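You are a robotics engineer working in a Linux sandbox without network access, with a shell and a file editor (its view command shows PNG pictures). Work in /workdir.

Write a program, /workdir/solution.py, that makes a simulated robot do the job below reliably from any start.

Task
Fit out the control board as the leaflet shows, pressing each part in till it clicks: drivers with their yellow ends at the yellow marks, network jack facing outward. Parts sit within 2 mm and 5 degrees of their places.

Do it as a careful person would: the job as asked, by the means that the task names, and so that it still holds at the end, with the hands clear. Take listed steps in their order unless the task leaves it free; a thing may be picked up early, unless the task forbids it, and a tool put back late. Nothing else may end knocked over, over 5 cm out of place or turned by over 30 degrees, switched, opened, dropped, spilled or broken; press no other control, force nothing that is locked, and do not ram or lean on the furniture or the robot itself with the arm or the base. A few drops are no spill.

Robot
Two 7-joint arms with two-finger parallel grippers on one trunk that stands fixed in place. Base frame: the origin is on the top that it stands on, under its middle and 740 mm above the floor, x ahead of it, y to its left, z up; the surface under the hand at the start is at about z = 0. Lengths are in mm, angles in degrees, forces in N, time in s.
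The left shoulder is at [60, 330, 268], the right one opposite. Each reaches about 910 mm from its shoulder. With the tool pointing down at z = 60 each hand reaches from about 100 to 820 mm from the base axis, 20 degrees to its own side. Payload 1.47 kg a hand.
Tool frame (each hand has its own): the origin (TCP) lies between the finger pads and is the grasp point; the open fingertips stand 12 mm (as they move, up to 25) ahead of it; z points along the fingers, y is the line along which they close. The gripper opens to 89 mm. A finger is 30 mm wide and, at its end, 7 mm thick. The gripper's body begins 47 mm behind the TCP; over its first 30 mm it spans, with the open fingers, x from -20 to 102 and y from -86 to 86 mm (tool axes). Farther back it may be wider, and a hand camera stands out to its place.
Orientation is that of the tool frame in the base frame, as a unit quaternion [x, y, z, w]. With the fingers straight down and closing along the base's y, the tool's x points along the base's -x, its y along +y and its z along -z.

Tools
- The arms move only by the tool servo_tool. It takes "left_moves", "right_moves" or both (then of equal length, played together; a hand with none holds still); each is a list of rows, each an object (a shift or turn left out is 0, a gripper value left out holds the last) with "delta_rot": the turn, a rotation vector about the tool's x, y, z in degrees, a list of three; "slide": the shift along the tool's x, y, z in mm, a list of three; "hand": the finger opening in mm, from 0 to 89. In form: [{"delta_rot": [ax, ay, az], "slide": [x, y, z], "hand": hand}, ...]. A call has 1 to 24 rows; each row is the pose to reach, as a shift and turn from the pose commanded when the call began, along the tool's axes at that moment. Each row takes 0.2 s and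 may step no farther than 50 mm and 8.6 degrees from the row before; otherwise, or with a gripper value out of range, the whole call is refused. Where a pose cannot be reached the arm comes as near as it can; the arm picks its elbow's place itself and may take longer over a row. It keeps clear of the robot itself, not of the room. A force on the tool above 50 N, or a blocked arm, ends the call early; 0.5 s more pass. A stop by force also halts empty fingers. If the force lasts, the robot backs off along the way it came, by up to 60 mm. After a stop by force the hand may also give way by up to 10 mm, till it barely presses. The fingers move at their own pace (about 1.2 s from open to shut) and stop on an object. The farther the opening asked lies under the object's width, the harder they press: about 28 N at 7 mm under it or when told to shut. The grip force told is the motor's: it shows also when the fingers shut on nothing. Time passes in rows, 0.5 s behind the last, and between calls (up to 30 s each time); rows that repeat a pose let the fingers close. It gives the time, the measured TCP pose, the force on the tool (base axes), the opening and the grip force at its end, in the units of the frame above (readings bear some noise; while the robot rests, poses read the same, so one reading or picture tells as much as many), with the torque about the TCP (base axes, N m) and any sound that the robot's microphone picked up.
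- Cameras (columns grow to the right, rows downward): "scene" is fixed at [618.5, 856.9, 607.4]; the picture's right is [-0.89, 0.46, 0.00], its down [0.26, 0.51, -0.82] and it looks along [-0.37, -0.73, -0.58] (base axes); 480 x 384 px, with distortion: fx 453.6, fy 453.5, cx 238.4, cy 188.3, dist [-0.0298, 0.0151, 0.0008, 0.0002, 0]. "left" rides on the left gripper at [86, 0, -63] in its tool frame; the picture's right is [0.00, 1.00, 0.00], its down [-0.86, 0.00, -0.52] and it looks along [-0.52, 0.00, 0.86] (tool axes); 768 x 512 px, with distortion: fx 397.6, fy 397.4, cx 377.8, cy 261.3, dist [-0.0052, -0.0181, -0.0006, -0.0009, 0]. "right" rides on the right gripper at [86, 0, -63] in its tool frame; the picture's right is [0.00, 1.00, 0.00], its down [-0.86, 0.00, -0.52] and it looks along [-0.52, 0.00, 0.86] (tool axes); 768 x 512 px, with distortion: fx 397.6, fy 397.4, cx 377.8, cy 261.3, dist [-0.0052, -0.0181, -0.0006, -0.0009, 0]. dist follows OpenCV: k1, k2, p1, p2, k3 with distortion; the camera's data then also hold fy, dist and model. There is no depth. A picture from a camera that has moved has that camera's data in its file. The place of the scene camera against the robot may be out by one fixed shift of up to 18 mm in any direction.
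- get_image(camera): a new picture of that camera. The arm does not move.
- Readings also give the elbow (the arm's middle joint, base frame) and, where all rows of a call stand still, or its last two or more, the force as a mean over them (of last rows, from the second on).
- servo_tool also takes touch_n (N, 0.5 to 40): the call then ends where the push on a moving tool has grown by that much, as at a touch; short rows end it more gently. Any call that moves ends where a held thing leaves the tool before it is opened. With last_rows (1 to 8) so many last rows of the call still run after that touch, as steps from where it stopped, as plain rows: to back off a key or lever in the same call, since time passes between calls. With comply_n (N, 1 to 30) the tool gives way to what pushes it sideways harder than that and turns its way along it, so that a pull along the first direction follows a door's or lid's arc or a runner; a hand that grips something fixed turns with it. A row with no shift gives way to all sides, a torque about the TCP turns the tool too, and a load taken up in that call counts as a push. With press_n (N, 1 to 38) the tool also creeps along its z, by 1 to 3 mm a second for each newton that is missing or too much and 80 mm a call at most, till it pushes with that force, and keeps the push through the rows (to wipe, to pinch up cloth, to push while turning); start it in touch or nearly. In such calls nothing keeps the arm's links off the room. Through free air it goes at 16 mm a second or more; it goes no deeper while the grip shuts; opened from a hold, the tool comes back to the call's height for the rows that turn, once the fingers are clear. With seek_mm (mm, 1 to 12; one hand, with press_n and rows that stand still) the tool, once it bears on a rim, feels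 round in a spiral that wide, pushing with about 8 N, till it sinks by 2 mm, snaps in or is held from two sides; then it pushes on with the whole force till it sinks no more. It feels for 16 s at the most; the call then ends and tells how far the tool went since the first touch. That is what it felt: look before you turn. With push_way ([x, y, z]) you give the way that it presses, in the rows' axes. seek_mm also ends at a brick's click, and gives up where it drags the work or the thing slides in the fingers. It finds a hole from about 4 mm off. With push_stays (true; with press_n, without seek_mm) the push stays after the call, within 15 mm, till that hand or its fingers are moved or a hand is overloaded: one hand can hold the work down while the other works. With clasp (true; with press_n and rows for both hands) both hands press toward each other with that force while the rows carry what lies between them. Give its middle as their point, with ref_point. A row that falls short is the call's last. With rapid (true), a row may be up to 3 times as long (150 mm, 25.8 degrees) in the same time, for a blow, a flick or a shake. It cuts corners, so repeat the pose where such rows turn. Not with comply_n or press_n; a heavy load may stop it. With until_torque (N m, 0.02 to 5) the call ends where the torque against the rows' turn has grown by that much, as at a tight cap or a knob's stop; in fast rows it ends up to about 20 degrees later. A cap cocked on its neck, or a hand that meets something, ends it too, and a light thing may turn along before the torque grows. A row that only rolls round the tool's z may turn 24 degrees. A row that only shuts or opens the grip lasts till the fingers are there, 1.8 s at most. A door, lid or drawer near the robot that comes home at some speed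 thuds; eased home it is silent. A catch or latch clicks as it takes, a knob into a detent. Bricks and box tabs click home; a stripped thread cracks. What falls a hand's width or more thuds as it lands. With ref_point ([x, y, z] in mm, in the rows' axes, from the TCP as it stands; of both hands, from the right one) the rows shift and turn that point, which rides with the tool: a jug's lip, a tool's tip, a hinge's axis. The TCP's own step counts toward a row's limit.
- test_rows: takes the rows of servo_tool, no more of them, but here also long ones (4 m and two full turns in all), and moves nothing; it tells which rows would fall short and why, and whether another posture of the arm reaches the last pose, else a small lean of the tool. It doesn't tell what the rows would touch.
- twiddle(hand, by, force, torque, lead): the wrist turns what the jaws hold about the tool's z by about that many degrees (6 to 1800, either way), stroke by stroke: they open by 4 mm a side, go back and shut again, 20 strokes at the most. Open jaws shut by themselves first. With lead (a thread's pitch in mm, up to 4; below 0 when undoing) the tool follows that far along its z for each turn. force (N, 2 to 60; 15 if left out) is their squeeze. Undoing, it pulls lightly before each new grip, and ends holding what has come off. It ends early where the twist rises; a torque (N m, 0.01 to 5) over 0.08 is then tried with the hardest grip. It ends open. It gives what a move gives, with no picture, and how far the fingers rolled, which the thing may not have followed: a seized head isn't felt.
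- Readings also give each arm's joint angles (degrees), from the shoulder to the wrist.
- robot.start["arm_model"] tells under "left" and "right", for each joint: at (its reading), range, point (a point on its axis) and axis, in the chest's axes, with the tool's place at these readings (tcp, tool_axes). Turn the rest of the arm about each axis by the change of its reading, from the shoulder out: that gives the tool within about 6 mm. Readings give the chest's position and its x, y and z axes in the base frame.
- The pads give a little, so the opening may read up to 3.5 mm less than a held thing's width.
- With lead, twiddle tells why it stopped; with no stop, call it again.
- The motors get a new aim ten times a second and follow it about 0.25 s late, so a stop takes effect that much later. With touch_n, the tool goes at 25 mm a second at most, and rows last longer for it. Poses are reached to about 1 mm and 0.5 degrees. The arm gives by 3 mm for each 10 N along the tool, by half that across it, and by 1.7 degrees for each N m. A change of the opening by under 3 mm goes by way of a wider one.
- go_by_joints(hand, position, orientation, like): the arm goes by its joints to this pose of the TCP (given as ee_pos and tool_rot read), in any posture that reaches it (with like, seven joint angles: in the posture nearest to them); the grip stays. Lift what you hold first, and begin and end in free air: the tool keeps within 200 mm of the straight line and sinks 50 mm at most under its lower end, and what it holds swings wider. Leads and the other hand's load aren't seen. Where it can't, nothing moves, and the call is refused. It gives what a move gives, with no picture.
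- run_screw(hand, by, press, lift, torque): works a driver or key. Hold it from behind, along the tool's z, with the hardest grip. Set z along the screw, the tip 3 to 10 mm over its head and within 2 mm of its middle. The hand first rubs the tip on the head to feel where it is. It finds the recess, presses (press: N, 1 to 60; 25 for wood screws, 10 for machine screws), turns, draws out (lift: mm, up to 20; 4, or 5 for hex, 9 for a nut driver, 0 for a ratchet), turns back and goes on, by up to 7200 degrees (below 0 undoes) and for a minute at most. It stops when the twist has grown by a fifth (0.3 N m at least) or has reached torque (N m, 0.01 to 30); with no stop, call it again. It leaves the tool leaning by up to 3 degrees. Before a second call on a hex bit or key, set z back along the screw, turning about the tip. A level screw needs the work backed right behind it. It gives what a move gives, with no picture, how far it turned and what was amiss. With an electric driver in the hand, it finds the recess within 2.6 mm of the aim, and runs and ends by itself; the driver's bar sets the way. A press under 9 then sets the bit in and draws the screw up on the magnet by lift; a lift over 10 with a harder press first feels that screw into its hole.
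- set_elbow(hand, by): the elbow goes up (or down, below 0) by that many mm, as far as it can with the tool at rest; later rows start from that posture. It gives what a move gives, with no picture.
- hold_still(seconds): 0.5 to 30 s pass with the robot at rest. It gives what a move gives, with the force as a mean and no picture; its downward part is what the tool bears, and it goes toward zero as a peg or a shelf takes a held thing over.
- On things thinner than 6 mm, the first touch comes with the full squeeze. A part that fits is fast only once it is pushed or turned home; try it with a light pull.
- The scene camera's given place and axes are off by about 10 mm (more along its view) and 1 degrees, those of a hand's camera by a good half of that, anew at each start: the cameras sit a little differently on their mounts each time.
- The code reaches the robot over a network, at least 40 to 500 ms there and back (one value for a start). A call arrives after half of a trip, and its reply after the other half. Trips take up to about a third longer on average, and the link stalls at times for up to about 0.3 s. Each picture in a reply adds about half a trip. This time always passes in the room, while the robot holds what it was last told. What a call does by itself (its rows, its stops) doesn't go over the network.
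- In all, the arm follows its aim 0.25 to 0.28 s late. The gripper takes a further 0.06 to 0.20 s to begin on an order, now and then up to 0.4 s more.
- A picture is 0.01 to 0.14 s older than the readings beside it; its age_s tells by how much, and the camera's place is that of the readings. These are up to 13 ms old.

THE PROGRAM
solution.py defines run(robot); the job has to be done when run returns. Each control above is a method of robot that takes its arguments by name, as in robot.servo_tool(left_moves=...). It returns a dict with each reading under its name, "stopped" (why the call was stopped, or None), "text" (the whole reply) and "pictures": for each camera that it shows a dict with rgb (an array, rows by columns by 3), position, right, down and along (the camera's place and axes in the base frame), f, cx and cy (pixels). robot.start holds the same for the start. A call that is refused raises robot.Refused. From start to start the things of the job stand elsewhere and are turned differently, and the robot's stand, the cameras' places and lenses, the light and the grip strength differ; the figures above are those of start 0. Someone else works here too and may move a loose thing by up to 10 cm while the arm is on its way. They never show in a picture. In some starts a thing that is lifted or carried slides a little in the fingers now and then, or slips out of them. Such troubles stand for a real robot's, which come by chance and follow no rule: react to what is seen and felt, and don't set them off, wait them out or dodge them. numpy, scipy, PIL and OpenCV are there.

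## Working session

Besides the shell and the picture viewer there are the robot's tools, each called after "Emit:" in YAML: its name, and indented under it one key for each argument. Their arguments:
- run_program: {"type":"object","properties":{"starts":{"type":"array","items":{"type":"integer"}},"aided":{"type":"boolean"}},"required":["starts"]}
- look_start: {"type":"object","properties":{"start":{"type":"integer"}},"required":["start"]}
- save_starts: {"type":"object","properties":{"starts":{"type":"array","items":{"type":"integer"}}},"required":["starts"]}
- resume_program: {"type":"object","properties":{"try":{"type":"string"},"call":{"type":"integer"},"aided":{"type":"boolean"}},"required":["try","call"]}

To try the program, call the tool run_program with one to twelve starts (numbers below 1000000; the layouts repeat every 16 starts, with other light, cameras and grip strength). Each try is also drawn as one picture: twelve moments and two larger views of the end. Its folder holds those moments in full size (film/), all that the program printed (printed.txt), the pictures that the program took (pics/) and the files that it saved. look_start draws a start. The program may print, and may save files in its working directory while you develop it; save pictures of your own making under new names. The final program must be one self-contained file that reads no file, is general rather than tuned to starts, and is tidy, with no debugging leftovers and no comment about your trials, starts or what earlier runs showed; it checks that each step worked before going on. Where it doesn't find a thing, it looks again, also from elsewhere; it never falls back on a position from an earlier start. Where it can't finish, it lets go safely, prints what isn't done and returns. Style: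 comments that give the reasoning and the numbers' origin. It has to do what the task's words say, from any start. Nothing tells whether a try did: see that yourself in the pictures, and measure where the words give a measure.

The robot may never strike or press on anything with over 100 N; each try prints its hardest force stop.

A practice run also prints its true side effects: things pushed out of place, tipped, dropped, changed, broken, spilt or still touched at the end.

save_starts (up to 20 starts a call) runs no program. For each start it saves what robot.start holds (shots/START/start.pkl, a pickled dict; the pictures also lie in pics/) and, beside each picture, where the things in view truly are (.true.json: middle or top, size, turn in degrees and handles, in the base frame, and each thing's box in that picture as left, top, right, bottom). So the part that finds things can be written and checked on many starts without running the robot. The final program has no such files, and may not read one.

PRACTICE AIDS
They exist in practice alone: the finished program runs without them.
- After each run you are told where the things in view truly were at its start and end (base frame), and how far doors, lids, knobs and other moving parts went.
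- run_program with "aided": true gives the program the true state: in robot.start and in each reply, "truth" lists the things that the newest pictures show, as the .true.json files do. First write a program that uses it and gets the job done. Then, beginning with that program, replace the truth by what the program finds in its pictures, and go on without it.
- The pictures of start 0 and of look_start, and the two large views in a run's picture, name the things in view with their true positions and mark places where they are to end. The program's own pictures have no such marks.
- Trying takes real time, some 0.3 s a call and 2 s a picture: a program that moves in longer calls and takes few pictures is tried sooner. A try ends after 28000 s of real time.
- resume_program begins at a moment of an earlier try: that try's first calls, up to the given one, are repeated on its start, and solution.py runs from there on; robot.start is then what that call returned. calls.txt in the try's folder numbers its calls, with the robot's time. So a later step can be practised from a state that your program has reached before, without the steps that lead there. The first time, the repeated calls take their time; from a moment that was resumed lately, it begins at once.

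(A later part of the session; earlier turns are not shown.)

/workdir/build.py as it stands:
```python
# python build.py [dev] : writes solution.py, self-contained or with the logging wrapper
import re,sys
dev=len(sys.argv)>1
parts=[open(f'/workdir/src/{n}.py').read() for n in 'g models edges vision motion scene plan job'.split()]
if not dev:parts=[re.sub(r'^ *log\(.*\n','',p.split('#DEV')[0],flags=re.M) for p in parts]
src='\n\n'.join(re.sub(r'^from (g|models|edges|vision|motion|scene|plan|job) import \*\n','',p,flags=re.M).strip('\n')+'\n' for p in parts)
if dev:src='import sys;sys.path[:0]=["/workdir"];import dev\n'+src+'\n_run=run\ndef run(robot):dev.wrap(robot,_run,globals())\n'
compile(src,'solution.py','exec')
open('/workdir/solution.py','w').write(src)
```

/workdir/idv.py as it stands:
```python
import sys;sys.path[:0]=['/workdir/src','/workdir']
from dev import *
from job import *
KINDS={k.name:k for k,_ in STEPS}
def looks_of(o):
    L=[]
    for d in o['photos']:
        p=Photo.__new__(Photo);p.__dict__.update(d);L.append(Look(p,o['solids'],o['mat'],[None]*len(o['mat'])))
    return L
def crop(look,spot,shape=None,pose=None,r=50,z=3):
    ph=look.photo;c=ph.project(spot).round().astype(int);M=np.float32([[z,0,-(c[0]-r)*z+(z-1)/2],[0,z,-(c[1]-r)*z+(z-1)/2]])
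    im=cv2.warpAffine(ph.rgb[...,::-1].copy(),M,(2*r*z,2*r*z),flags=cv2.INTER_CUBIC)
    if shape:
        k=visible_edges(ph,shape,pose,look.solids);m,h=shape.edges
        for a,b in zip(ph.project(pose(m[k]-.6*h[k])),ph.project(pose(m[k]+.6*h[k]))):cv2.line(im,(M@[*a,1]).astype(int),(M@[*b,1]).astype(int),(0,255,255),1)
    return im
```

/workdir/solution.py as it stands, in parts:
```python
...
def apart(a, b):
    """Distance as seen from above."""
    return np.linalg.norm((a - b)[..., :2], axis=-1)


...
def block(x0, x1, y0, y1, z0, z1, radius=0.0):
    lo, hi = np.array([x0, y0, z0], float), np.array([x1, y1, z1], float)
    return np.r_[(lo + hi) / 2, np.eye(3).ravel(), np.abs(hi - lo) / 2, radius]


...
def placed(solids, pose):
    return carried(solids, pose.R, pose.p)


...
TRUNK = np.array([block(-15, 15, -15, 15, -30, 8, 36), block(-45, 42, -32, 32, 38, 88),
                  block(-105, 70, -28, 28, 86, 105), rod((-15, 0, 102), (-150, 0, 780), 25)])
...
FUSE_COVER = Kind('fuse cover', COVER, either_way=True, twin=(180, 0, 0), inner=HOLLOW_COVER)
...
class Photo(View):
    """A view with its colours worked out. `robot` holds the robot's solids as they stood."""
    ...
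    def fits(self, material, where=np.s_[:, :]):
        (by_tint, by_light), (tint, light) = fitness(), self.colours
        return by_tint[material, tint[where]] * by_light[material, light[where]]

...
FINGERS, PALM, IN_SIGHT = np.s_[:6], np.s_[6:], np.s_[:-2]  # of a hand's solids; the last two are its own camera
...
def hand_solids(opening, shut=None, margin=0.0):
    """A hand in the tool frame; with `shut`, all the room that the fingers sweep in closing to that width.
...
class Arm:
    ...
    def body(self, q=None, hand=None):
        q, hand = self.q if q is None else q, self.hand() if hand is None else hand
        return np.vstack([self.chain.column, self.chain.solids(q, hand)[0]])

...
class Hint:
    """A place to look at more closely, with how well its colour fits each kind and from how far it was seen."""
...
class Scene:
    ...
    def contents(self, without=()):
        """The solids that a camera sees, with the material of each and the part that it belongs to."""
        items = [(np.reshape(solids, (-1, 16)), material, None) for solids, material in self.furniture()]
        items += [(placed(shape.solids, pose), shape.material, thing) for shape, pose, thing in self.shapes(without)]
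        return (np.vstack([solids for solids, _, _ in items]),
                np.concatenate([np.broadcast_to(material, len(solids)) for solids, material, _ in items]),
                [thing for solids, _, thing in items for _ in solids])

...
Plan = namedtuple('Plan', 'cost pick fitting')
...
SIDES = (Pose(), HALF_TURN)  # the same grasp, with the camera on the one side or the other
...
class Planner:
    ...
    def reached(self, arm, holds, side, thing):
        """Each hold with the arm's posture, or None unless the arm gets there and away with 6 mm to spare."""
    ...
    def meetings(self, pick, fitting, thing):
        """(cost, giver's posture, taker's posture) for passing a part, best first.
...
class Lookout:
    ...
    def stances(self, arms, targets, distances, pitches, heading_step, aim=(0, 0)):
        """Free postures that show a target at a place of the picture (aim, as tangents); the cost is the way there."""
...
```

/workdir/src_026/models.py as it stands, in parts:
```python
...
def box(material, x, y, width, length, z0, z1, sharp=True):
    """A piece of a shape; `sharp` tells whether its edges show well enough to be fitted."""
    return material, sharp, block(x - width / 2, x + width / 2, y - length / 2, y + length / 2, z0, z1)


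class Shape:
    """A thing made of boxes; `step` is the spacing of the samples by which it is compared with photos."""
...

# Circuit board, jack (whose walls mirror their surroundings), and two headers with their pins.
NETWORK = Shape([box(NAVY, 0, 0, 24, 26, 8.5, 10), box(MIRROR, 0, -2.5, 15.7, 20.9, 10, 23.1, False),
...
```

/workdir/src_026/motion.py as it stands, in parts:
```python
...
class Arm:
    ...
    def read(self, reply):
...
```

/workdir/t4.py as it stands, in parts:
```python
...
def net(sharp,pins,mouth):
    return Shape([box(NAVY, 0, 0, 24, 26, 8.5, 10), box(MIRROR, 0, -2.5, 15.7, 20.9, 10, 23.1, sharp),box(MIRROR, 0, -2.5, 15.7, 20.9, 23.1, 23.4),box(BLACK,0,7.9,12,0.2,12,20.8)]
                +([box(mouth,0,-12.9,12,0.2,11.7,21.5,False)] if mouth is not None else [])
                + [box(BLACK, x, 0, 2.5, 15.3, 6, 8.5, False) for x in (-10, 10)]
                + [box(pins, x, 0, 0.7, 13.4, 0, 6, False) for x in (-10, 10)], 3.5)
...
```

```bash
cd /workdir; sed -n 1,250p src/job.py
```

```text
from plan import *

# ---------------------------------------------------------------------------------------------------------------------
# Looking
# ---------------------------------------------------------------------------------------------------------------------

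CLOSE, FAR = 190, 440  # camera distances: half a millimetre a pixel for locating, and about one for searching
Stance = namedtuple('Stance', 'cost arm q camera')


class Lookout:
    """Takes the hand cameras where they are needed. One arm works at a time while the other is parked."""

    def __init__(self, robot, scene, arms):
        self.robot, self.scene, self.arms = robot, scene, arms
        for arm in arms:
            arm.table = USUAL_TABLE
            for camera in ('scene', arm.other.side, arm.side):
                arm.table = table_colour(robot.start['pictures'][camera]['rgb'], arm.table)

    def photo(self, arm):
        picture = self.robot.get_image(camera=arm.side)['pictures'][arm.side]
        arm.table = table_colour(picture['rgb'], arm.table)
        mine, theirs = hand_solids(round(arm.opening))[IN_SIGHT], hand_solids(round(arm.other.opening))
        return Photo(picture, arm.mount, arm.table, np.vstack([TRUNK, arm.body(hand=mine), arm.other.body(hand=theirs)]))

    @staticmethod
    def blockers(stance):
        """What of the robot would be before the camera."""
        arm = stance.arm
        return np.vstack([TRUNK, arm.body(stance.q, arm.hand()[IN_SIGHT]), arm.other.body(arm.other.parking)])

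    def stances(self, arms, targets, distances, pitches, heading_step, aim=(0, 0)):
        """Free postures that show a target at a place of the picture (aim, as tangents); the cost is the way there."""
        found, turns = [], [facing(heading, pitch) for heading in range(0, 360, heading_step) for pitch in pitches]
        for arm in arms:
            tools = [Pose(target - R @ arm.camera(distance * unit([*aim, 1])), R)
                     for target in targets for distance in distances for R in turns]
            q = arm.chain.solve(tools)
            room = arm.room_for(q, np.vstack([arm.surroundings(), LOW]))
            costs = strain(q) + 0.3 * np.abs(q - arm.q).max(1) + 0.6 * (not arm.other.parked())
            found += [Stance(costs[k], arm, q[k], tools[k] * arm.camera) for k in np.flatnonzero(room > 12)]
        return found

    def visit(self, stances):
        """(arm, photo) from the best stance to which there is a way."""
        for stance in sorted(stances, key=lambda stance: stance.cost)[:6]:
            try:
                stance.arm.go(stance.q)
            except NoWay:
                continue
            return stance.arm, self.photo(stance.arm)
        raise NoWay('no view of the place can be had')

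    def look_at(self, target, distance, earlier=(), arms=None, aim=(0, 0)):
        """(arm, photo) of a place: unhidden, and at best 32 degrees off the vertical, so that top and sides show,
        and 48 degrees away from the earlier photos, so that together they give the depth."""
        stances, solids = [], self.scene.contents()[0]
        for stance in self.stances(arms or self.arms, [target], (distance, 1.35 * distance), (-25, -10, 0, 12), 15, aim):
            way, far = unit(stance.camera.p - target), np.linalg.norm(stance.camera.p - target)
            likeness = max((way @ unit(photo.pose.p - target) for photo in earlier), default=0)
            slant, nearest = np.degrees(np.arccos([way[2], min(likeness, 1)]))
            cost = 0.05 * abs(slant - 32) + 0.1 * max(48 - nearest, 0) + 3 * far / distance
            stances.append(stance._replace(cost=stance.cost + cost))
        ring = target + np.array([[9 * np.cos(a), 9 * np.sin(a), -4] for a in np.arange(8) * np.pi / 4])
        return self.visit([stance._replace(cost=stance.cost + 3 * hidden(ring, stance.camera.p, solids).mean()
                                           + 9 * hidden(ring, stance.camera.p, self.blockers(stance)).mean())
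                           for stance in sorted(stances, key=lambda stance: stance.cost)[:80]])

    def survey(self, distance, least):
        """(arm, photo) that shows the most unseen cells, a cost of 1 counting as 12; None if none shows `least`."""
        unseen, solids = self.scene.unseen, self.scene.contents()[0]
        if len(unseen) < least:
            return None
        stances = self.stances(self.arms, unseen[::len(unseen) // 12 + 1], [distance], (-15, 0), 30)
        stances.sort(key=lambda stance: 12 * stance.cost - in_view(unseen, stance.camera, NOTHING).sum())
        gains = [in_view(unseen, stance.camera, np.vstack([solids, self.blockers(stance)])).sum()
                 for stance in stances[:150]]
        log('survey', len(unseen), max(gains, default=0))
        stances = [stance._replace(cost=12 * stance.cost - gain) for stance, gain in zip(stances, gains) if gain >= least]
        return self.visit(stances) if stances else None

    def get_bearings(self):
        """Finds board, leaflet and rack, calibrates the cameras, and gathers hints of the parts."""
        scene, shots = self.scene, []
        for arm in self.arms:  # high over the leaflet, and with the fingers near enough to pass through tight places
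            arm.line(arm.aim.moved(UP * max(360 - arm.aim.p[2], 0)), opening=30)
        # From 480 mm a photo takes in about 900 by 600 mm; these aims cover what both hands can reach.
        for target in ((330, 180, 0), (330, 180, 0), (450, 350, 0), (300, 0, 0), (500, 100, 0)):
            shots.append(self.look_at(np.array(target), 480, [photo for _, photo in shots], self.arms[:1]))
            scene.find_board(shots[-1][1])
            if scene.board:
                break
        else:
            raise Trouble('the board is not to be seen')
        scene.unseen = scene.cells(450)
        scene.cross_off(shots[-1][1])
        while len(shots) < 9 and (shot := self.survey(FAR, 45)):
            shots.append(shot)
            scene.cross_off(shot[1])
        wide = [photo for _, photo in shots]
        scene.calibrate(self.arms, shots)
        scene.find_fixtures(wide)
        if not scene.sheet:
            raise Trouble('the leaflet is not to be seen')
        # Now the hands may come low. Only with the board off the picture's middle do a camera's turns come apart.
        for arm in sorted(self.arms, key=Arm.parked):
            earlier = []
            for distance, aim in ((290, (-0.42, -0.15)), (230, (0, -0.1)), (290, (0.42, -0.15)), (260, (0, -0.25))):
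                shots.append(self.look_at(scene.board.p, distance, earlier, [arm], aim))
                earlier.append(shots[-1][1])
        if min(scene.calibrate(self.arms, shots)) < 3:
            raise Trouble('the cameras cannot be calibrated')
        scene.find_fixtures(wide)
        scene.unseen = scene.cells(450)
        for _, photo in shots:
            scene.update(photo)
        log('hints', len(scene.unseen), [(hint.middle.round().tolist(), max(hint.fits, key=hint.fits.get).name) for hint in scene.hints])

    def examine(self, hint):
        """Looks at a hint from two sides, and makes out its part and the neighbours that both photos show."""
        scene, photos, sightings = self.scene, [], []
        for _ in range(2):
            photos.append(self.look_at(hint.middle, CLOSE, photos)[1])
            sightings += scene.update(photos[-1])
            near = [other for other in scene.hints if alike(other, hint, 35)]
            if not near:
                log('nothing at', hint.middle)
                if np.isfinite(hint.distance):  # it was a trick of the light, which would come again
                    scene.dismiss(hint)
                return
            hint = min(near, key=lambda other: apart(other.middle, hint.middle))
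        # Coloured parts go first, as their grey pieces give hints of their own.
        for other in sorted(scene.hints, key=lambda other: (FUSE_COVER in other.fits, apart(other.middle, hint.middle))):
            places = [new.middle for new in sightings if alike(new, other, 16)]
            if other in scene.hints and (other is hint or (len(places) > 1 and apart(other.middle, hint.middle) < 60)):
                if not scene.identify(photos, np.mean(places or [hint.middle], 0), other.fits) and other is hint:
                    scene.dismiss(hint)

    def examine_all(self, matters):
        """Examines the hints for whose place `matters` holds."""
        for _ in range(6):
            if hints := [hint for hint in self.scene.hints if matters(hint.middle)]:
                self.examine(hints[0])

    def find(self, kind):
        """A loose part of a kind. With no hint left, what is unseen is searched, then everything again from nearer."""
        scene, distance = self.scene, FAR
        for _ in range(60):
            things = [thing for thing in scene.loose() if thing.kind is kind]
            hints = [hint for hint in scene.hints if kind in hint.fits]
            if things:
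                return min(things, key=lambda thing: apart(thing.middle, scene.board.p))
            if hints:
                self.examine(max(hints, key=lambda hint: 2 * hint.fits[kind] - max(hint.fits.values())))
            elif shot := self.survey(distance, 2):
                scene.update(shot[1])
            elif distance == FAR:
                distance, scene.unseen, scene.dismissed = 0.75 * FAR, scene.cells(450), []
            else:
                break
        raise Trouble(f'no {kind.name} is to be found')

    def inspect(self, things, photos):
        """A fitted part that neither these photos nor two close ones show in its seat counts as loose again."""
        for thing in things:
            closer = []
            while not any(self.scene.confirm(thing, photo) for photo in closer[-1:] or photos):
                if len(closer) == 2:
                    self.scene.lose(thing)
                    raise Trouble(f'the {thing.kind.name} is not in its seat')
                closer.append(self.look_at(thing.middle, CLOSE, closer)[1])
            photos = photos + closer

    def check_board(self):
        """Looks over all that is fitted, but for the fuses once the cover hides them."""
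        things = self.scene.fitted()
        if any(thing.kind is FUSE_COVER for thing in things):
            things = [thing for thing in things if thing.kind not in (BLUE_FUSE, RED_FUSE)]
        self.inspect(things, [self.look_at(self.scene.board.p, 1.3 * CLOSE)[1]])


# ---------------------------------------------------------------------------------------------------------------------
# The job
# ---------------------------------------------------------------------------------------------------------------------

# Joint angles at which each arm is off the bench's middle, the leaflet and the other arm's way.
PARKS = {'left': (40, 0, -95, 90, 0, 90, 0), 'right': (35, -38, 0, 123, 0, 95, 0)}
TOUCH = 8  # N: far over the readings' noise of 1 N, yet harmless to a part
PRESS = 20  # N: a part clicks at under 10, and the pads, which squeeze with 28, hold this much
DRAG = 14  # N: over what a pinned part needs to slide; more would be forcing it
RISKY = 9.5  # a plan that costs more is put off if the part can be brought to a better place
ATTEMPTS = 14  # for each step, counting the moves that only prepare it


class Job:
    def __init__(self, robot):
        self.robot, self.scene, self.trouble = robot, Scene(), None
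        self.arms = [Arm(robot, side, self.scene, parking) for side, parking in PARKS.items()]
        self.arms[0].other, self.arms[1].other = self.arms[::-1]
        self.planner, self.lookout = Planner(self.scene, self.arms), Lookout(robot, self.scene, self.arms)

    # Taking hold and letting go

    def close_on(self, arm, thing, grasp, spare):
        """From the waiting pose the hand opens, goes in and takes hold, most exactly where bite or room are scant."""
        tool, opening = thing.pose * grasp.pose, grasp.width + 2 * spare
        arm.settle(tool * Pose([0, 0, -24]), 1.0, opening=opening)
        try:
            arm.settle(tool, 0.35 if grasp.bite < 7 or spare < 4 else 0.8, touch_n=TOUCH)
        except Trouble:
            if np.linalg.norm(arm.pose.p - tool.p) > 1.5:  # a touch on the bench at the very end does no harm
                raise
        miss = (tool.inv() * arm.pose).p * [1, 0, 1]  # along y the fingers centre the part
        arm.grip(grasp.width - 8)  # 7 mm under the width give the full squeeze
        log('closed', arm.side, arm.opening, grasp.width, miss, arm.force)
        if not arm.pinches(grasp):
            arm.let_go(opening)
            raise Trouble(f'the fingers missed the {thing.kind.name}')
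        arm.grasp, arm.load, thing.held = grasp._replace(pose=grasp.pose * Pose(miss)), thing, True

    def approach(self, thing, hold):
        """Goes to the waiting pose, and makes sure that nobody has moved the part or put another next to it."""
        arm, scene = hold.arm, self.scene
        arm.go(arm.chain.solve([thing.pose * hold.grasp.pose * BACK], hold.q)[0])
        photo = self.lookout.photo(arm)
        if not scene.confirm(thing, photo):
            scene.lose(thing)
            scene.update(photo)
            raise Trouble(f'the {thing.kind.name} is no longer where it was')
        scene.update(photo)
        if thing not in scene.things or any(apart(hint.middle, thing.middle) < 45 for hint in scene.hints):
            raise Trouble(f'something has changed next to the {thing.kind.name}')

    @contextmanager
    def or_leave(self, thing, hold):
        """After a trouble the part is left where it is, to be looked at again and taken in another way."""
        arm, tool = hold.arm, thing.pose * hold.grasp.pose
        try:
            yield
        except Trouble:
            self.planner.failures.append((arm, tool))
            self.scene.lose(thing)
            if arm.load:
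                arm.let_go(hold.grasp.width + 2 * hold.spare)
            raise

    def take(self, thing, hold):
        """Takes hold of a part where it lies, and slides it along the hold's way."""
        arm = hold.arm
```

```bash
cd /workdir; sed -n 251,480p src/job.py
```

```text
        self.approach(thing, hold)
        with self.or_leave(thing, hold):
            self.close_on(arm, thing, hold.grasp, hold.spare)
            if hold.way.any():
                arm.line(arm.aim.moved(hold.way), step=3, touch_n=DRAG)
                log('slid', arm.force, arm.opening)

    def pick(self, thing, hold):
        """Takes and lifts a part, gently for the first 12 mm, in which it may be caught on something."""
        arm = hold.arm
        self.take(thing, hold)
        with self.or_leave(thing, hold):
            arm.line(arm.aim.moved(12 * UP), touch_n=DRAG)
        arm.line(arm.aim.moved(LIFT - 12 * UP))
        arm.check_load()

    def refit(self, arm, cameras):
        """Measures how the part sits in the hand: it can slide along the pads and turn between them, no more."""
        photos = [self.lookout.photo(camera) for camera in cameras]
        arm.check_load()
        thing, axes = arm.load, np.kron(np.eye(2), arm.pose.R)
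        prior = axes @ np.diag(1 / np.square([0.7, 0.7, 0.7, 0.5, 1.5, 0.5])) @ axes.T
        looks = [self.scene.look(photo, [thing]) for photo in photos]
        match = Match(thing.shape, looks, thing.pose, prior, (4, 3, 2, 1.5))
        change = axes.T @ match.pose.since(thing.pose)
        log('refit', change, round(match.score), round(match.area), round(match.support, 2))
        thing.pose = thing.pose.moved(axes @ (change * [1, 0, 1, 0, 1, 0]))
        arm.grasp = arm.grasp._replace(pose=thing.pose.inv() * arm.pose)

    def hand_over(self, thing, plan):
        giver, taker, grasp = plan.pick.arm, plan.fitting.arm, plan.fitting.grasp
        meetings = self.planner.meetings(plan.pick._replace(grasp=giver.grasp), plan.fitting, thing)
        for _, mine, theirs in islice(meetings, 4):
            try:
                giver.go(mine)
                self.refit(giver, [giver])
                taker.travel(taker.chain.solve([thing.pose * grasp.pose * BACK], theirs)[0])
                break
            except NoWay:
                log('no meeting', np.degrees(mine), np.degrees(theirs))
                continue
        else:
            raise Trouble('the hands find no place to meet')
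        self.refit(giver, [taker, giver])
        for _ in range(8):  # if the part sits deeper in the giver's fingers than planned, the taker bites less
            if hand_gaps([giver.grasp], grasp)[0] > 0.4:
                break
            grasp = grasp._replace(pose=grasp.pose * Pose([0, 0, -0.3]))
        else:
            raise Trouble(f'the {thing.kind.name} leaves no room for the other hand')
        self.close_on(taker, thing, grasp, 4)
        giver.let_go(giver.grasp.width + 7)

    def press_home(self, hold):
        """Presses the held part into its seat till it clicks, lets go and looks at it."""
        arm, seat, thing = hold.arm, hold.place, hold.arm.load
        arm.go(arm.chain.solve([(seat * arm.grasp.pose).moved(LIFT)], hold.q)[0])
        entry = self.scene.entry(thing, seat)
        for _ in range(3):
            self.refit(arm, [arm])
            goal, arm.clicked = seat * arm.grasp.pose, False
            # A part that has slid down in the fingers meets its socket early, so the last millimetres go by touch.
            arm.settle(goal.moved(UP * (entry + 6)), 0.6, touch_n=TOUCH)
            if arm.slide(goal.moved(UP * (entry + 2)), touch_n=5) and np.linalg.norm(arm.force) < 3:
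                arm.settle(arm.aim, 0.6)
            log('entry', entry, arm.pose.since(goal), arm.force)
            for _ in range(3):  # a seek may end part of the way down
                sunk = arm.seek(PRESS)
                log('pressed', arm.pose.since(goal), arm.force, arm.clicked)
                if arm.clicked or sunk < 3 or arm.pose.p[2] < goal.p[2]:
                    break
            if arm.clicked:
                break
            arm.line(arm.aim.moved(15 * UP))  # straight out of the socket first
            arm.line(goal.moved(LIFT))
        else:
            raise Trouble(f'the {thing.kind.name} does not click in')
        arm.let_go(arm.grasp.width + 2 * hold.spare)
        thing.pose, thing.seated = seat, True
        photo = self.lookout.photo(arm)
        self.scene.update(photo)
        self.lookout.inspect([thing], [photo])

    def set_down(self, hold):
        arm, thing = hold.arm, hold.arm.load
        arm.go(arm.chain.solve([(hold.place * arm.grasp.pose).moved(LIFT)], hold.q)[0])
        self.refit(arm, [arm])
        arm.slide(hold.place * arm.grasp.pose, touch_n=3)
        arm.let_go(arm.grasp.width + 10)
        self.scene.lose(thing)

    # Making room

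    def shift(self, thing, limit=np.inf):
        """Takes a part to a better place; False if no grasp clearly cheaper than the limit does that."""
        pick, set_down = self.planner.shifting(thing) or (None, None)
        if pick is None or pick.cost > limit - 0.5:
            return False
        if set_down:
            self.pick(thing, pick)
            self.set_down(set_down)
        else:
            self.take(thing, pick)
            pick.arm.let_go(pick.grasp.width + 2 * pick.spare)
            self.scene.lose(thing)
        return True

    def nudge(self, thing):
        """Pushes a part out of a tight place; False if there is no way to."""
        hold = None if self.scene.pinned(thing) else self.planner.nudging(thing)
        if hold is None:
            return False
        log('nudge', thing.kind.name, show(hold))
        arm, tool = hold.arm, thing.pose * hold.grasp.pose
        self.approach(thing, hold)
        with self.or_leave(thing, hold):
            arm.settle(tool * Pose([0, 0, -24]), 1.0, opening=0)
            arm.settle(tool, 0.5, touch_n=TOUCH)
            arm.line(tool.moved(hold.way), step=4, touch_n=TOUCH)
            arm.line(arm.aim.moved(LIFT - 2 * unit(hold.way)), opening=20)
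        thing.pose = thing.pose.moved(hold.way)
        self.scene.lose(thing)
        return True

    def clear_board(self):
        """Takes off the board those loose parts that the steps before their own would hem in."""
        scene = self.scene
        self.lookout.examine_all(lambda place: scene.on_board(place, 10))
        for thing in [thing for thing in scene.loose() if scene.on_board(thing.middle, 10)]:
            earlier = takewhile(lambda step: step[0] is not thing.kind, STEPS)
            imagined = [Thing(kind, scene.board * Pose(place)) for kind, place in earlier]
            scene.things += imagined
            plan = self.planner.fitting(thing, scene.board * Pose(STEPS[len(imagined)][1]))
            scene.things = [other for other in scene.things if other not in imagined]
            if (plan is None or plan.cost > RISKY) and not self.shift(thing):
                self.nudge(thing)

    # The steps

    def install(self, kind, place):
        """Fits a part, or makes one move that prepares for it."""
        scene, seat = self.scene, self.scene.board * Pose(place)
        thing = self.lookout.find(kind)
        self.lookout.examine_all(lambda spot: min(apart(spot, thing.middle), apart(spot, seat.p)) < 60)  # a hand's room
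        if thing not in scene.things:
            return
        others, needed = [other for other in scene.loose() if other is not thing], placed(kind.shape.bulk, seat)[None]
        blocking = [other for other in others if clearance(needed, placed(other.shape.bulk, other.pose))[0] < 1]
        plan = None if blocking else self.planner.fitting(thing, seat)
        if plan is None:
            nearby = [other for other in others if min(apart(other.middle, thing.middle), apart(other.middle, seat.p)) < 50]
            if not any(move(other) for move in (self.shift, self.nudge) for other in blocking or [thing] + nearby):
                raise Trouble(f'the {kind.name} cannot be taken hold of')
        elif plan.cost <= RISKY or not self.shift(thing, plan.pick.cost):
            self.pick(thing, plan.pick)
            if plan.fitting.arm is not plan.pick.arm:
                self.hand_over(thing, plan)
            self.press_home(plan.fitting)

    def recover(self):
        """Frees the hands: a part that is gone may lie anywhere, and one still held is put down on a free spot."""
        scene = self.scene
        for arm in sorted(self.arms, key=lambda arm: arm.load is not None):  # an empty hand makes way first
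            arm.aim = arm.pose
            if arm.load:
                arm.read(self.robot.hold_still(seconds=1))  # time for empty fingers to shut
            if arm.load and not arm.pinches(arm.grasp):
                scene.lose(arm.load)
                scene.unseen, arm.load = scene.cells(450), None
                arm.grip(10)
            if arm.room_for(arm.q, np.vstack([scene.obstacles(), LOW, arm.other.body()]))[0] < 3:
                arm.slide(arm.aim.moved(LIFT) if arm.load else arm.aim * BACK)
        for arm in self.arms:
            if arm.load:
                hold = self.planner.set_down(arm, arm.load, arm.grasp)
                if hold is None:
                    raise Trouble(f'there is no place to put the {arm.load.kind.name} down')
                self.set_down(hold)

    def persist(self, attempts, action, *arguments):
        """Does something, freeing the hands first; True once it has passed without a trouble."""
        for _ in range(attempts):
            try:
                self.recover()
                action(*arguments)
                return True
            except (Trouble, self.robot.Refused) as trouble:
                self.trouble = trouble
                log('TROUBLE', trouble)
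        return False

    def open_steps(self):
        taken = [self.scene.board.inv()(thing.pose.p) for thing in self.scene.fitted()]
        return [(kind, place) for kind, place in STEPS if not any(apart(np.array(place), other) < 1 for other in taken)]

    def work(self):
        """Always the leaflet's first open step. The board is looked over before the cover goes on, and at the end."""
        if not self.persist(2, self.lookout.get_bearings):
            return
        self.persist(3, self.clear_board)
        attempts = Counter()
        while (steps := self.open_steps()) and attempts[steps[0]] < ATTEMPTS:
            log('=====', steps[0][0].name, steps[0][1])
            attempts[steps[0]] += 1
            self.persist(1, self.install, *steps[0])
            left = self.open_steps()
            if left != steps and (not left or left[0][0] is FUSE_COVER):
                self.persist(2, self.lookout.check_board)

    def finish(self):
        """Leaves the hands empty and clear, and tells what is not done."""
        for arm in self.arms:
            self.persist(3, arm.park)
            if arm.load:  # no free spot could be reached, so it goes down on what is under it
                with suppress(Trouble, self.robot.Refused):
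                    arm.slide(arm.aim.moved(-UP * arm.load.floor), touch_n=3)
                    arm.let_go(arm.grasp.width + 10)
        if steps := self.open_steps():
            print('Not fitted:', ', '.join(kind.name for kind, _ in steps), f'({self.trouble})')


def run(robot):
    job = Job(robot)
    job.work()
    job.finish()
```

```bash
cd /workdir; python - <<'E'
import re
p='src/models.py';s=open(p).read()
old=s[s.index("# Circuit board, jack (whose"):s.index("                + [box(BLACK, x, 0, 2.5, 15.3")]
new='''# Circuit board, jack (whose walls mirror their surroundings) with its black back, and two headers with their pins.
NETWORK = Shape([box(NAVY, 0, 0, 24, 26, 8.5, 10), box(MIRROR, 0, -2.5, 15.7, 20.9, 10, 23.4),
                 box(BLACK, 0, 7.9, 12, 0.2, 12, 20.8)]
'''
s=s.replace(old,new);open(p,'w').write(s)
t=open('t4.py').read()
t=re.sub(r"V=\{.*\}\n","V={'new':NETWORK,'sharp':net(True,UNKNOWN,None)}\n",t)
open('t4.py','w').write(t)
E
sed -n 70,82p src/models.py; (timeout 500 python t4.py 0 > o1.txt &  timeout 500 python t4.py 1 > o2.txt; wait); cat o1.txt o2.txt
```

```text
                  box(colour, 0, 2.65, 14, 14.1, 10, 11.5, False)]
                 + [box(colour, x, 2.65, 1.2, 14.1, 10, 21.7) for x in np.linspace(-6.4, 6.4, 5)]
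                 + [box(BLACK, x, 0, 2.5, 20.4, 6, 8.5, False) for x in (-6.35, 6.35)]
                 + [box(UNKNOWN, x, 0, 0.7, 18.4, 0, 6, False) for x in (-6.35, 6.35)], 3.5)


def fuse(colour):
    """Body, head and two blades."""
    return Shape([box(colour, 0, 0, 4, 18.4, 6.7, 17), box(colour, 0, 0, 4.7, 19, 17, 19)]
                 + [box(SHINY, 0, y, 0.8, 5.2, 0, 6.7) for y in (-4.65, 4.65)], 2.6)


# Circuit board, jack (whose walls mirror their surroundings) with its black back, and two headers with their pins.
025_23 196 | 0.84 1.07 0.1/0.3 | 0.81 1.04 0.0/0.1
026_34 141 | 0.65 1.05 0.3/0.2 | 0.64 1.00 0.3/0.1
026_36  79 | 0.82 1.11 0.2/0.0 | 0.83 1.05 0.1/0.1
026_40 142 | 0.67 0.99 0.0/0.3 | 0.71 0.95 0.1/0.2
026_43  31 | 0.87 1.06 0.1/0.2 | 0.86 1.01 0.1/0.2
026_46 146 | 0.62 1.07 0.0/0.2 | 0.64 1.02 0.0/0.4
026_33 147 | 0.80 1.08 0.1/0.2 | 0.84 1.04 0.0/0.1
026_35 197 | 0.65 1.03 0.1/0.5 | 0.65 0.99 0.0/0.2
026_35 213 | 0.64 0.66 up[0,1.0,-0.0] | 0.63 0.65 up[0,1.0,-0.0]
026_35 213 | 0.62 0.66 up[0,1.0,-0.0] | 0.63 0.65 up[0,1.0,-0.0]
026_35 217 | 0.57 0.65 up[0,1.0,-0.0] | 0.52 0.64 up[0,1.0,-0.0]
026_35 250 | 0.70 0.72 up[0,1.0,-0.0] | 0.68 0.69 up[-0,1.0,-0.0]
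026_35 280 | 0.89 0.76 up[-0,1.0,-0.0] | 0.79 0.75 up[-0,1.0,-0.0]
026_37  36 | 0.73 1.07 0.3/0.1 | 0.71 1.02 0.1/0.3
026_42  92 | 0.69 1.15 0.1/0.1 | 0.77 1.11 0.0/0.1
026_45  83 | 0.83 1.09 0.1/0.4 | 0.75 1.03 0.1/0.3
```

```bash
cd /workdir; python build.py; awk 'length>120{print FILENAME":"FNR": "length": "$0}' solution.py; python -m pyflakes solution.py 2>&1 | head; python -m pycodestyle --max-line-length=120 solution.py 2>&1 | head -3
```

```text
solution.py:783: 121:     fingers = [block(-15 - margin, 15 + margin, side * inner, side * (outer + thick + margin), front - far, front - near)
solution.py:837: 121:             miss = np.c_[(goal_p[todo] - p) / 300, Rotation.from_matrix(goal_R[todo] @ R.transpose(0, 2, 1)).as_rotvec()]
solution.py:1306: 121:                         found.append(Hint(middle, family, {kind: fit[y, x].mean() for kind, fit in fits.items()}, depth))
solution.py:1525: 122:         return [hold for arm, side in product(self.arms, SIDES) for hold in self.reached(arm, holds, side, thing) if hold]
solution.py:1538: 124:         fingers = np.array([placed(hand_solids(hold.grasp.width)[FINGERS], hold.place * hold.grasp.pose) for hold in holds])
solution.py:1566: 123:         pairs = [Plan(pick.cost + fitting.cost, pick, fitting) for (pick, _), fitting in zip(options, fittings) if fitting]
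solution.py:1604: 124:                 found += [Plan(cost + more, pick, fitting) for more, _, _ in islice(self.meetings(pick, fitting, thing), 1)]
solution.py:1720: 121:         return Photo(picture, arm.mount, arm.table, np.vstack([TRUNK, arm.body(hand=mine), arm.other.body(hand=theirs)]))
solution.py:1754: 121:         for stance in self.stances(arms or self.arms, [target], (distance, 1.35 * distance), (-25, -10, 0, 12), 15, aim):
solution.py:1774: 122:         stances = [stance._replace(cost=12 * stance.cost - gain) for stance, gain in zip(stances, gains) if gain >= least]
solution.py:1826: 121:         for other in sorted(scene.hints, key=lambda other: (FUSE_COVER in other.fits, apart(other.middle, hint.middle))):
solution.py:2086: 124:             nearby = [other for other in others if min(apart(other.middle, thing.middle), apart(other.middle, seat.p)) < 50]
python3.13: No module named pyflakes
python3.13: No module named pycodestyle
```

```bash
cd /workdir; python - <<'E'
def sub(f,a,b):
    p=f'src/{f}.py';s=open(p).read();assert s.count(a)==1,(f,a);open(p,'w').write(s.replace(a,b))
sub('motion','''    fingers = [block(-15 - margin, 15 + margin, side * inner, side * (outer + thick + margin), front - far, front - near)
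''','''    half = 15 + margin
    fingers = [block(-half, half, side * inner, side * (outer + thick + margin), front - far, front - near)
''')
sub('motion','''            miss = np.c_[(goal_p[todo] - p) / 300, Rotation.from_matrix(goal_R[todo] @ R.transpose(0, 2, 1)).as_rotvec()]
''','''            turns = Rotation.from_matrix(goal_R[todo] @ R.transpose(0, 2, 1)).as_rotvec()
            miss = np.c_[(goal_p[todo] - p) / 300, turns]
''')
sub('scene','''                        found.append(Hint(middle, family, {kind: fit[y, x].mean() for kind, fit in fits.items()}, depth))
''','''                        means = {kind: fit[y, x].mean() for kind, fit in fits.items()}
                        found.append(Hint(middle, family, means, depth))
''')
sub('plan','''        return [hold for arm, side in product(self.arms, SIDES) for hold in self.reached(arm, holds, side, thing) if hold]
''','''        return [hold for arm, side in product(self.arms, SIDES)
                for hold in self.reached(arm, holds, side, thing) if hold]
''')
sub('plan','''        fingers = np.array([placed(hand_solids(hold.grasp.width)[FINGERS], hold.place * hold.grasp.pose) for hold in holds])
''','''        fingers = np.array([placed(hand_solids(hold.grasp.width)[FINGERS], hold.place * hold.grasp.pose)
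                            for hold in holds])
''')
sub('plan','''        pairs = [Plan(pick.cost + fitting.cost, pick, fitting) for (pick, _), fitting in zip(options, fittings) if fitting]
''','''        pairs = [Plan(pick.cost + fitting.cost, pick, fitting)
                 for (pick, _), fitting in zip(options, fittings) if fitting]
''')
sub('plan','''                found += [Plan(cost + more, pick, fitting) for more, _, _ in islice(self.meetings(pick, fitting, thing), 1)]
''','''                meetings = islice(self.meetings(pick, fitting, thing), 1)
                found += [Plan(cost + more, pick, fitting) for more, _, _ in meetings]
''')
sub('job','''        return Photo(picture, arm.mount, arm.table, np.vstack([TRUNK, arm.body(hand=mine), arm.other.body(hand=theirs)]))
''','''        robot = np.vstack([TRUNK, arm.body(hand=mine), arm.other.body(hand=theirs)])
        return Photo(picture, arm.mount, arm.table, robot)
''')
sub('job','''        stances, solids = [], self.scene.contents()[0]
        for stance in self.stances(arms or self.arms, [target], (distance, 1.35 * distance), (-25, -10, 0, 12), 15, aim):
''','''        stances, solids, distances = [], self.scene.contents()[0], (distance, 1.35 * distance)
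        for stance in self.stances(arms or self.arms, [target], distances, (-25, -10, 0, 12), 15, aim):
''')
sub('job','''        stances = [stance._replace(cost=12 * stance.cost - gain) for stance, gain in zip(stances, gains) if gain >= least]
''','''        stances = [stance._replace(cost=12 * stance.cost - gain)
                   for stance, gain in zip(stances, gains) if gain >= least]
''')
sub('job','''        for other in sorted(scene.hints, key=lambda other: (FUSE_COVER in other.fits, apart(other.middle, hint.middle))):
''','''        for other in sorted(scene.hints, key=lambda it: (FUSE_COVER in it.fits, apart(it.middle, hint.middle))):
''')
sub('job','''            nearby = [other for other in others if min(apart(other.middle, thing.middle), apart(other.middle, seat.p)) < 50]
''','''            nearby = [other for other in others
                      if min(apart(other.middle, thing.middle), apart(other.middle, seat.p)) < 50]
''')
E
python build.py; awk 'length>120{print FILENAME":"FNR": "length}' solution.py; python build.py dev; cat dev.py
```

```text
# development wrapper: logs to log.txt and records replies for offline replay
import os
os.environ['OMP_NUM_THREADS']=os.environ['OPENBLAS_NUM_THREADS']='1'
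import pickle,time,traceback,resource,numpy as np,cv2
cv2.setNumThreads(1)
np.set_printoptions(precision=2,suppress=True,linewidth=250,legacy='1.25')
def strip(r):
    r=dict(r);r['pictures']={k:{a:b for a,b in v.items() if a!='rgb'} for k,v in (r.get('pictures') or {}).items()};return r
class Rec:
    def __init__(s,robot):s.r=robot;s.start=robot.start;s.Refused=robot.Refused;s.calls=[];s.t=0;s.truth=None;s.f=open('log.txt','w')
    def __getattr__(s,name):
        def call(**k):
            try:r=getattr(s.r,name)(**k)
            except s.Refused as e:s.calls.append((name,k,str(e)));raise
            s.calls.append((name,k,strip(r)));s.t=r.get('time',s.t);s.truth=r.get('truth') if name=='get_image' else s.truth
            x=[l for l in r['text'].split('\n') if l and not l.startswith(('left_','right_','time','chest','stops so','left joints allow','right joints allow'))] if name!='get_image' else []
            if x:s.log('   >>',name,x)
            return r
        return call
    def log(s,*a):print('%6.1f #%d'%(s.t,len(s.calls)),*a,file=s.f,flush=True)
def hook(G):
    Job,log=G['Job'],G['log'];old=Job.refit
    def refit(self,arm,photos):
        if not self.robot.truth:return old(self,arm,photos)
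        T=self.robot.truth;m=arm.load.middle;R=arm.load.pose.R
        if T:
            t=min(T,key=lambda t:np.linalg.norm(t['centre']-m));log('  TRUE in hand',(t['centre']-m)@arm.pose.R,'tilt %d/%.0f yaw %d/%.0f'%(t['tilt'],np.degrees(np.arccos(R[2,2])),t['yaw'],np.degrees(np.arctan2(R[1,0],R[0,0]))))
        return old(self,arm,photos)
    Job.refit=refit
def wrap(robot,main,G):
    R=Rec(robot);G['log'].sink=R.log;t=time.process_time();hook(G)
    try:main(R)
    except BaseException:R.log(traceback.format_exc());raise
    finally:
        R.log('END cpu %.0f mem %d'%(time.process_time()-t,resource.getrusage(0).ru_maxrss/1024));pickle.dump(dict(start=strip(robot.start),calls=R.calls),open('rec.pkl','wb'))
```

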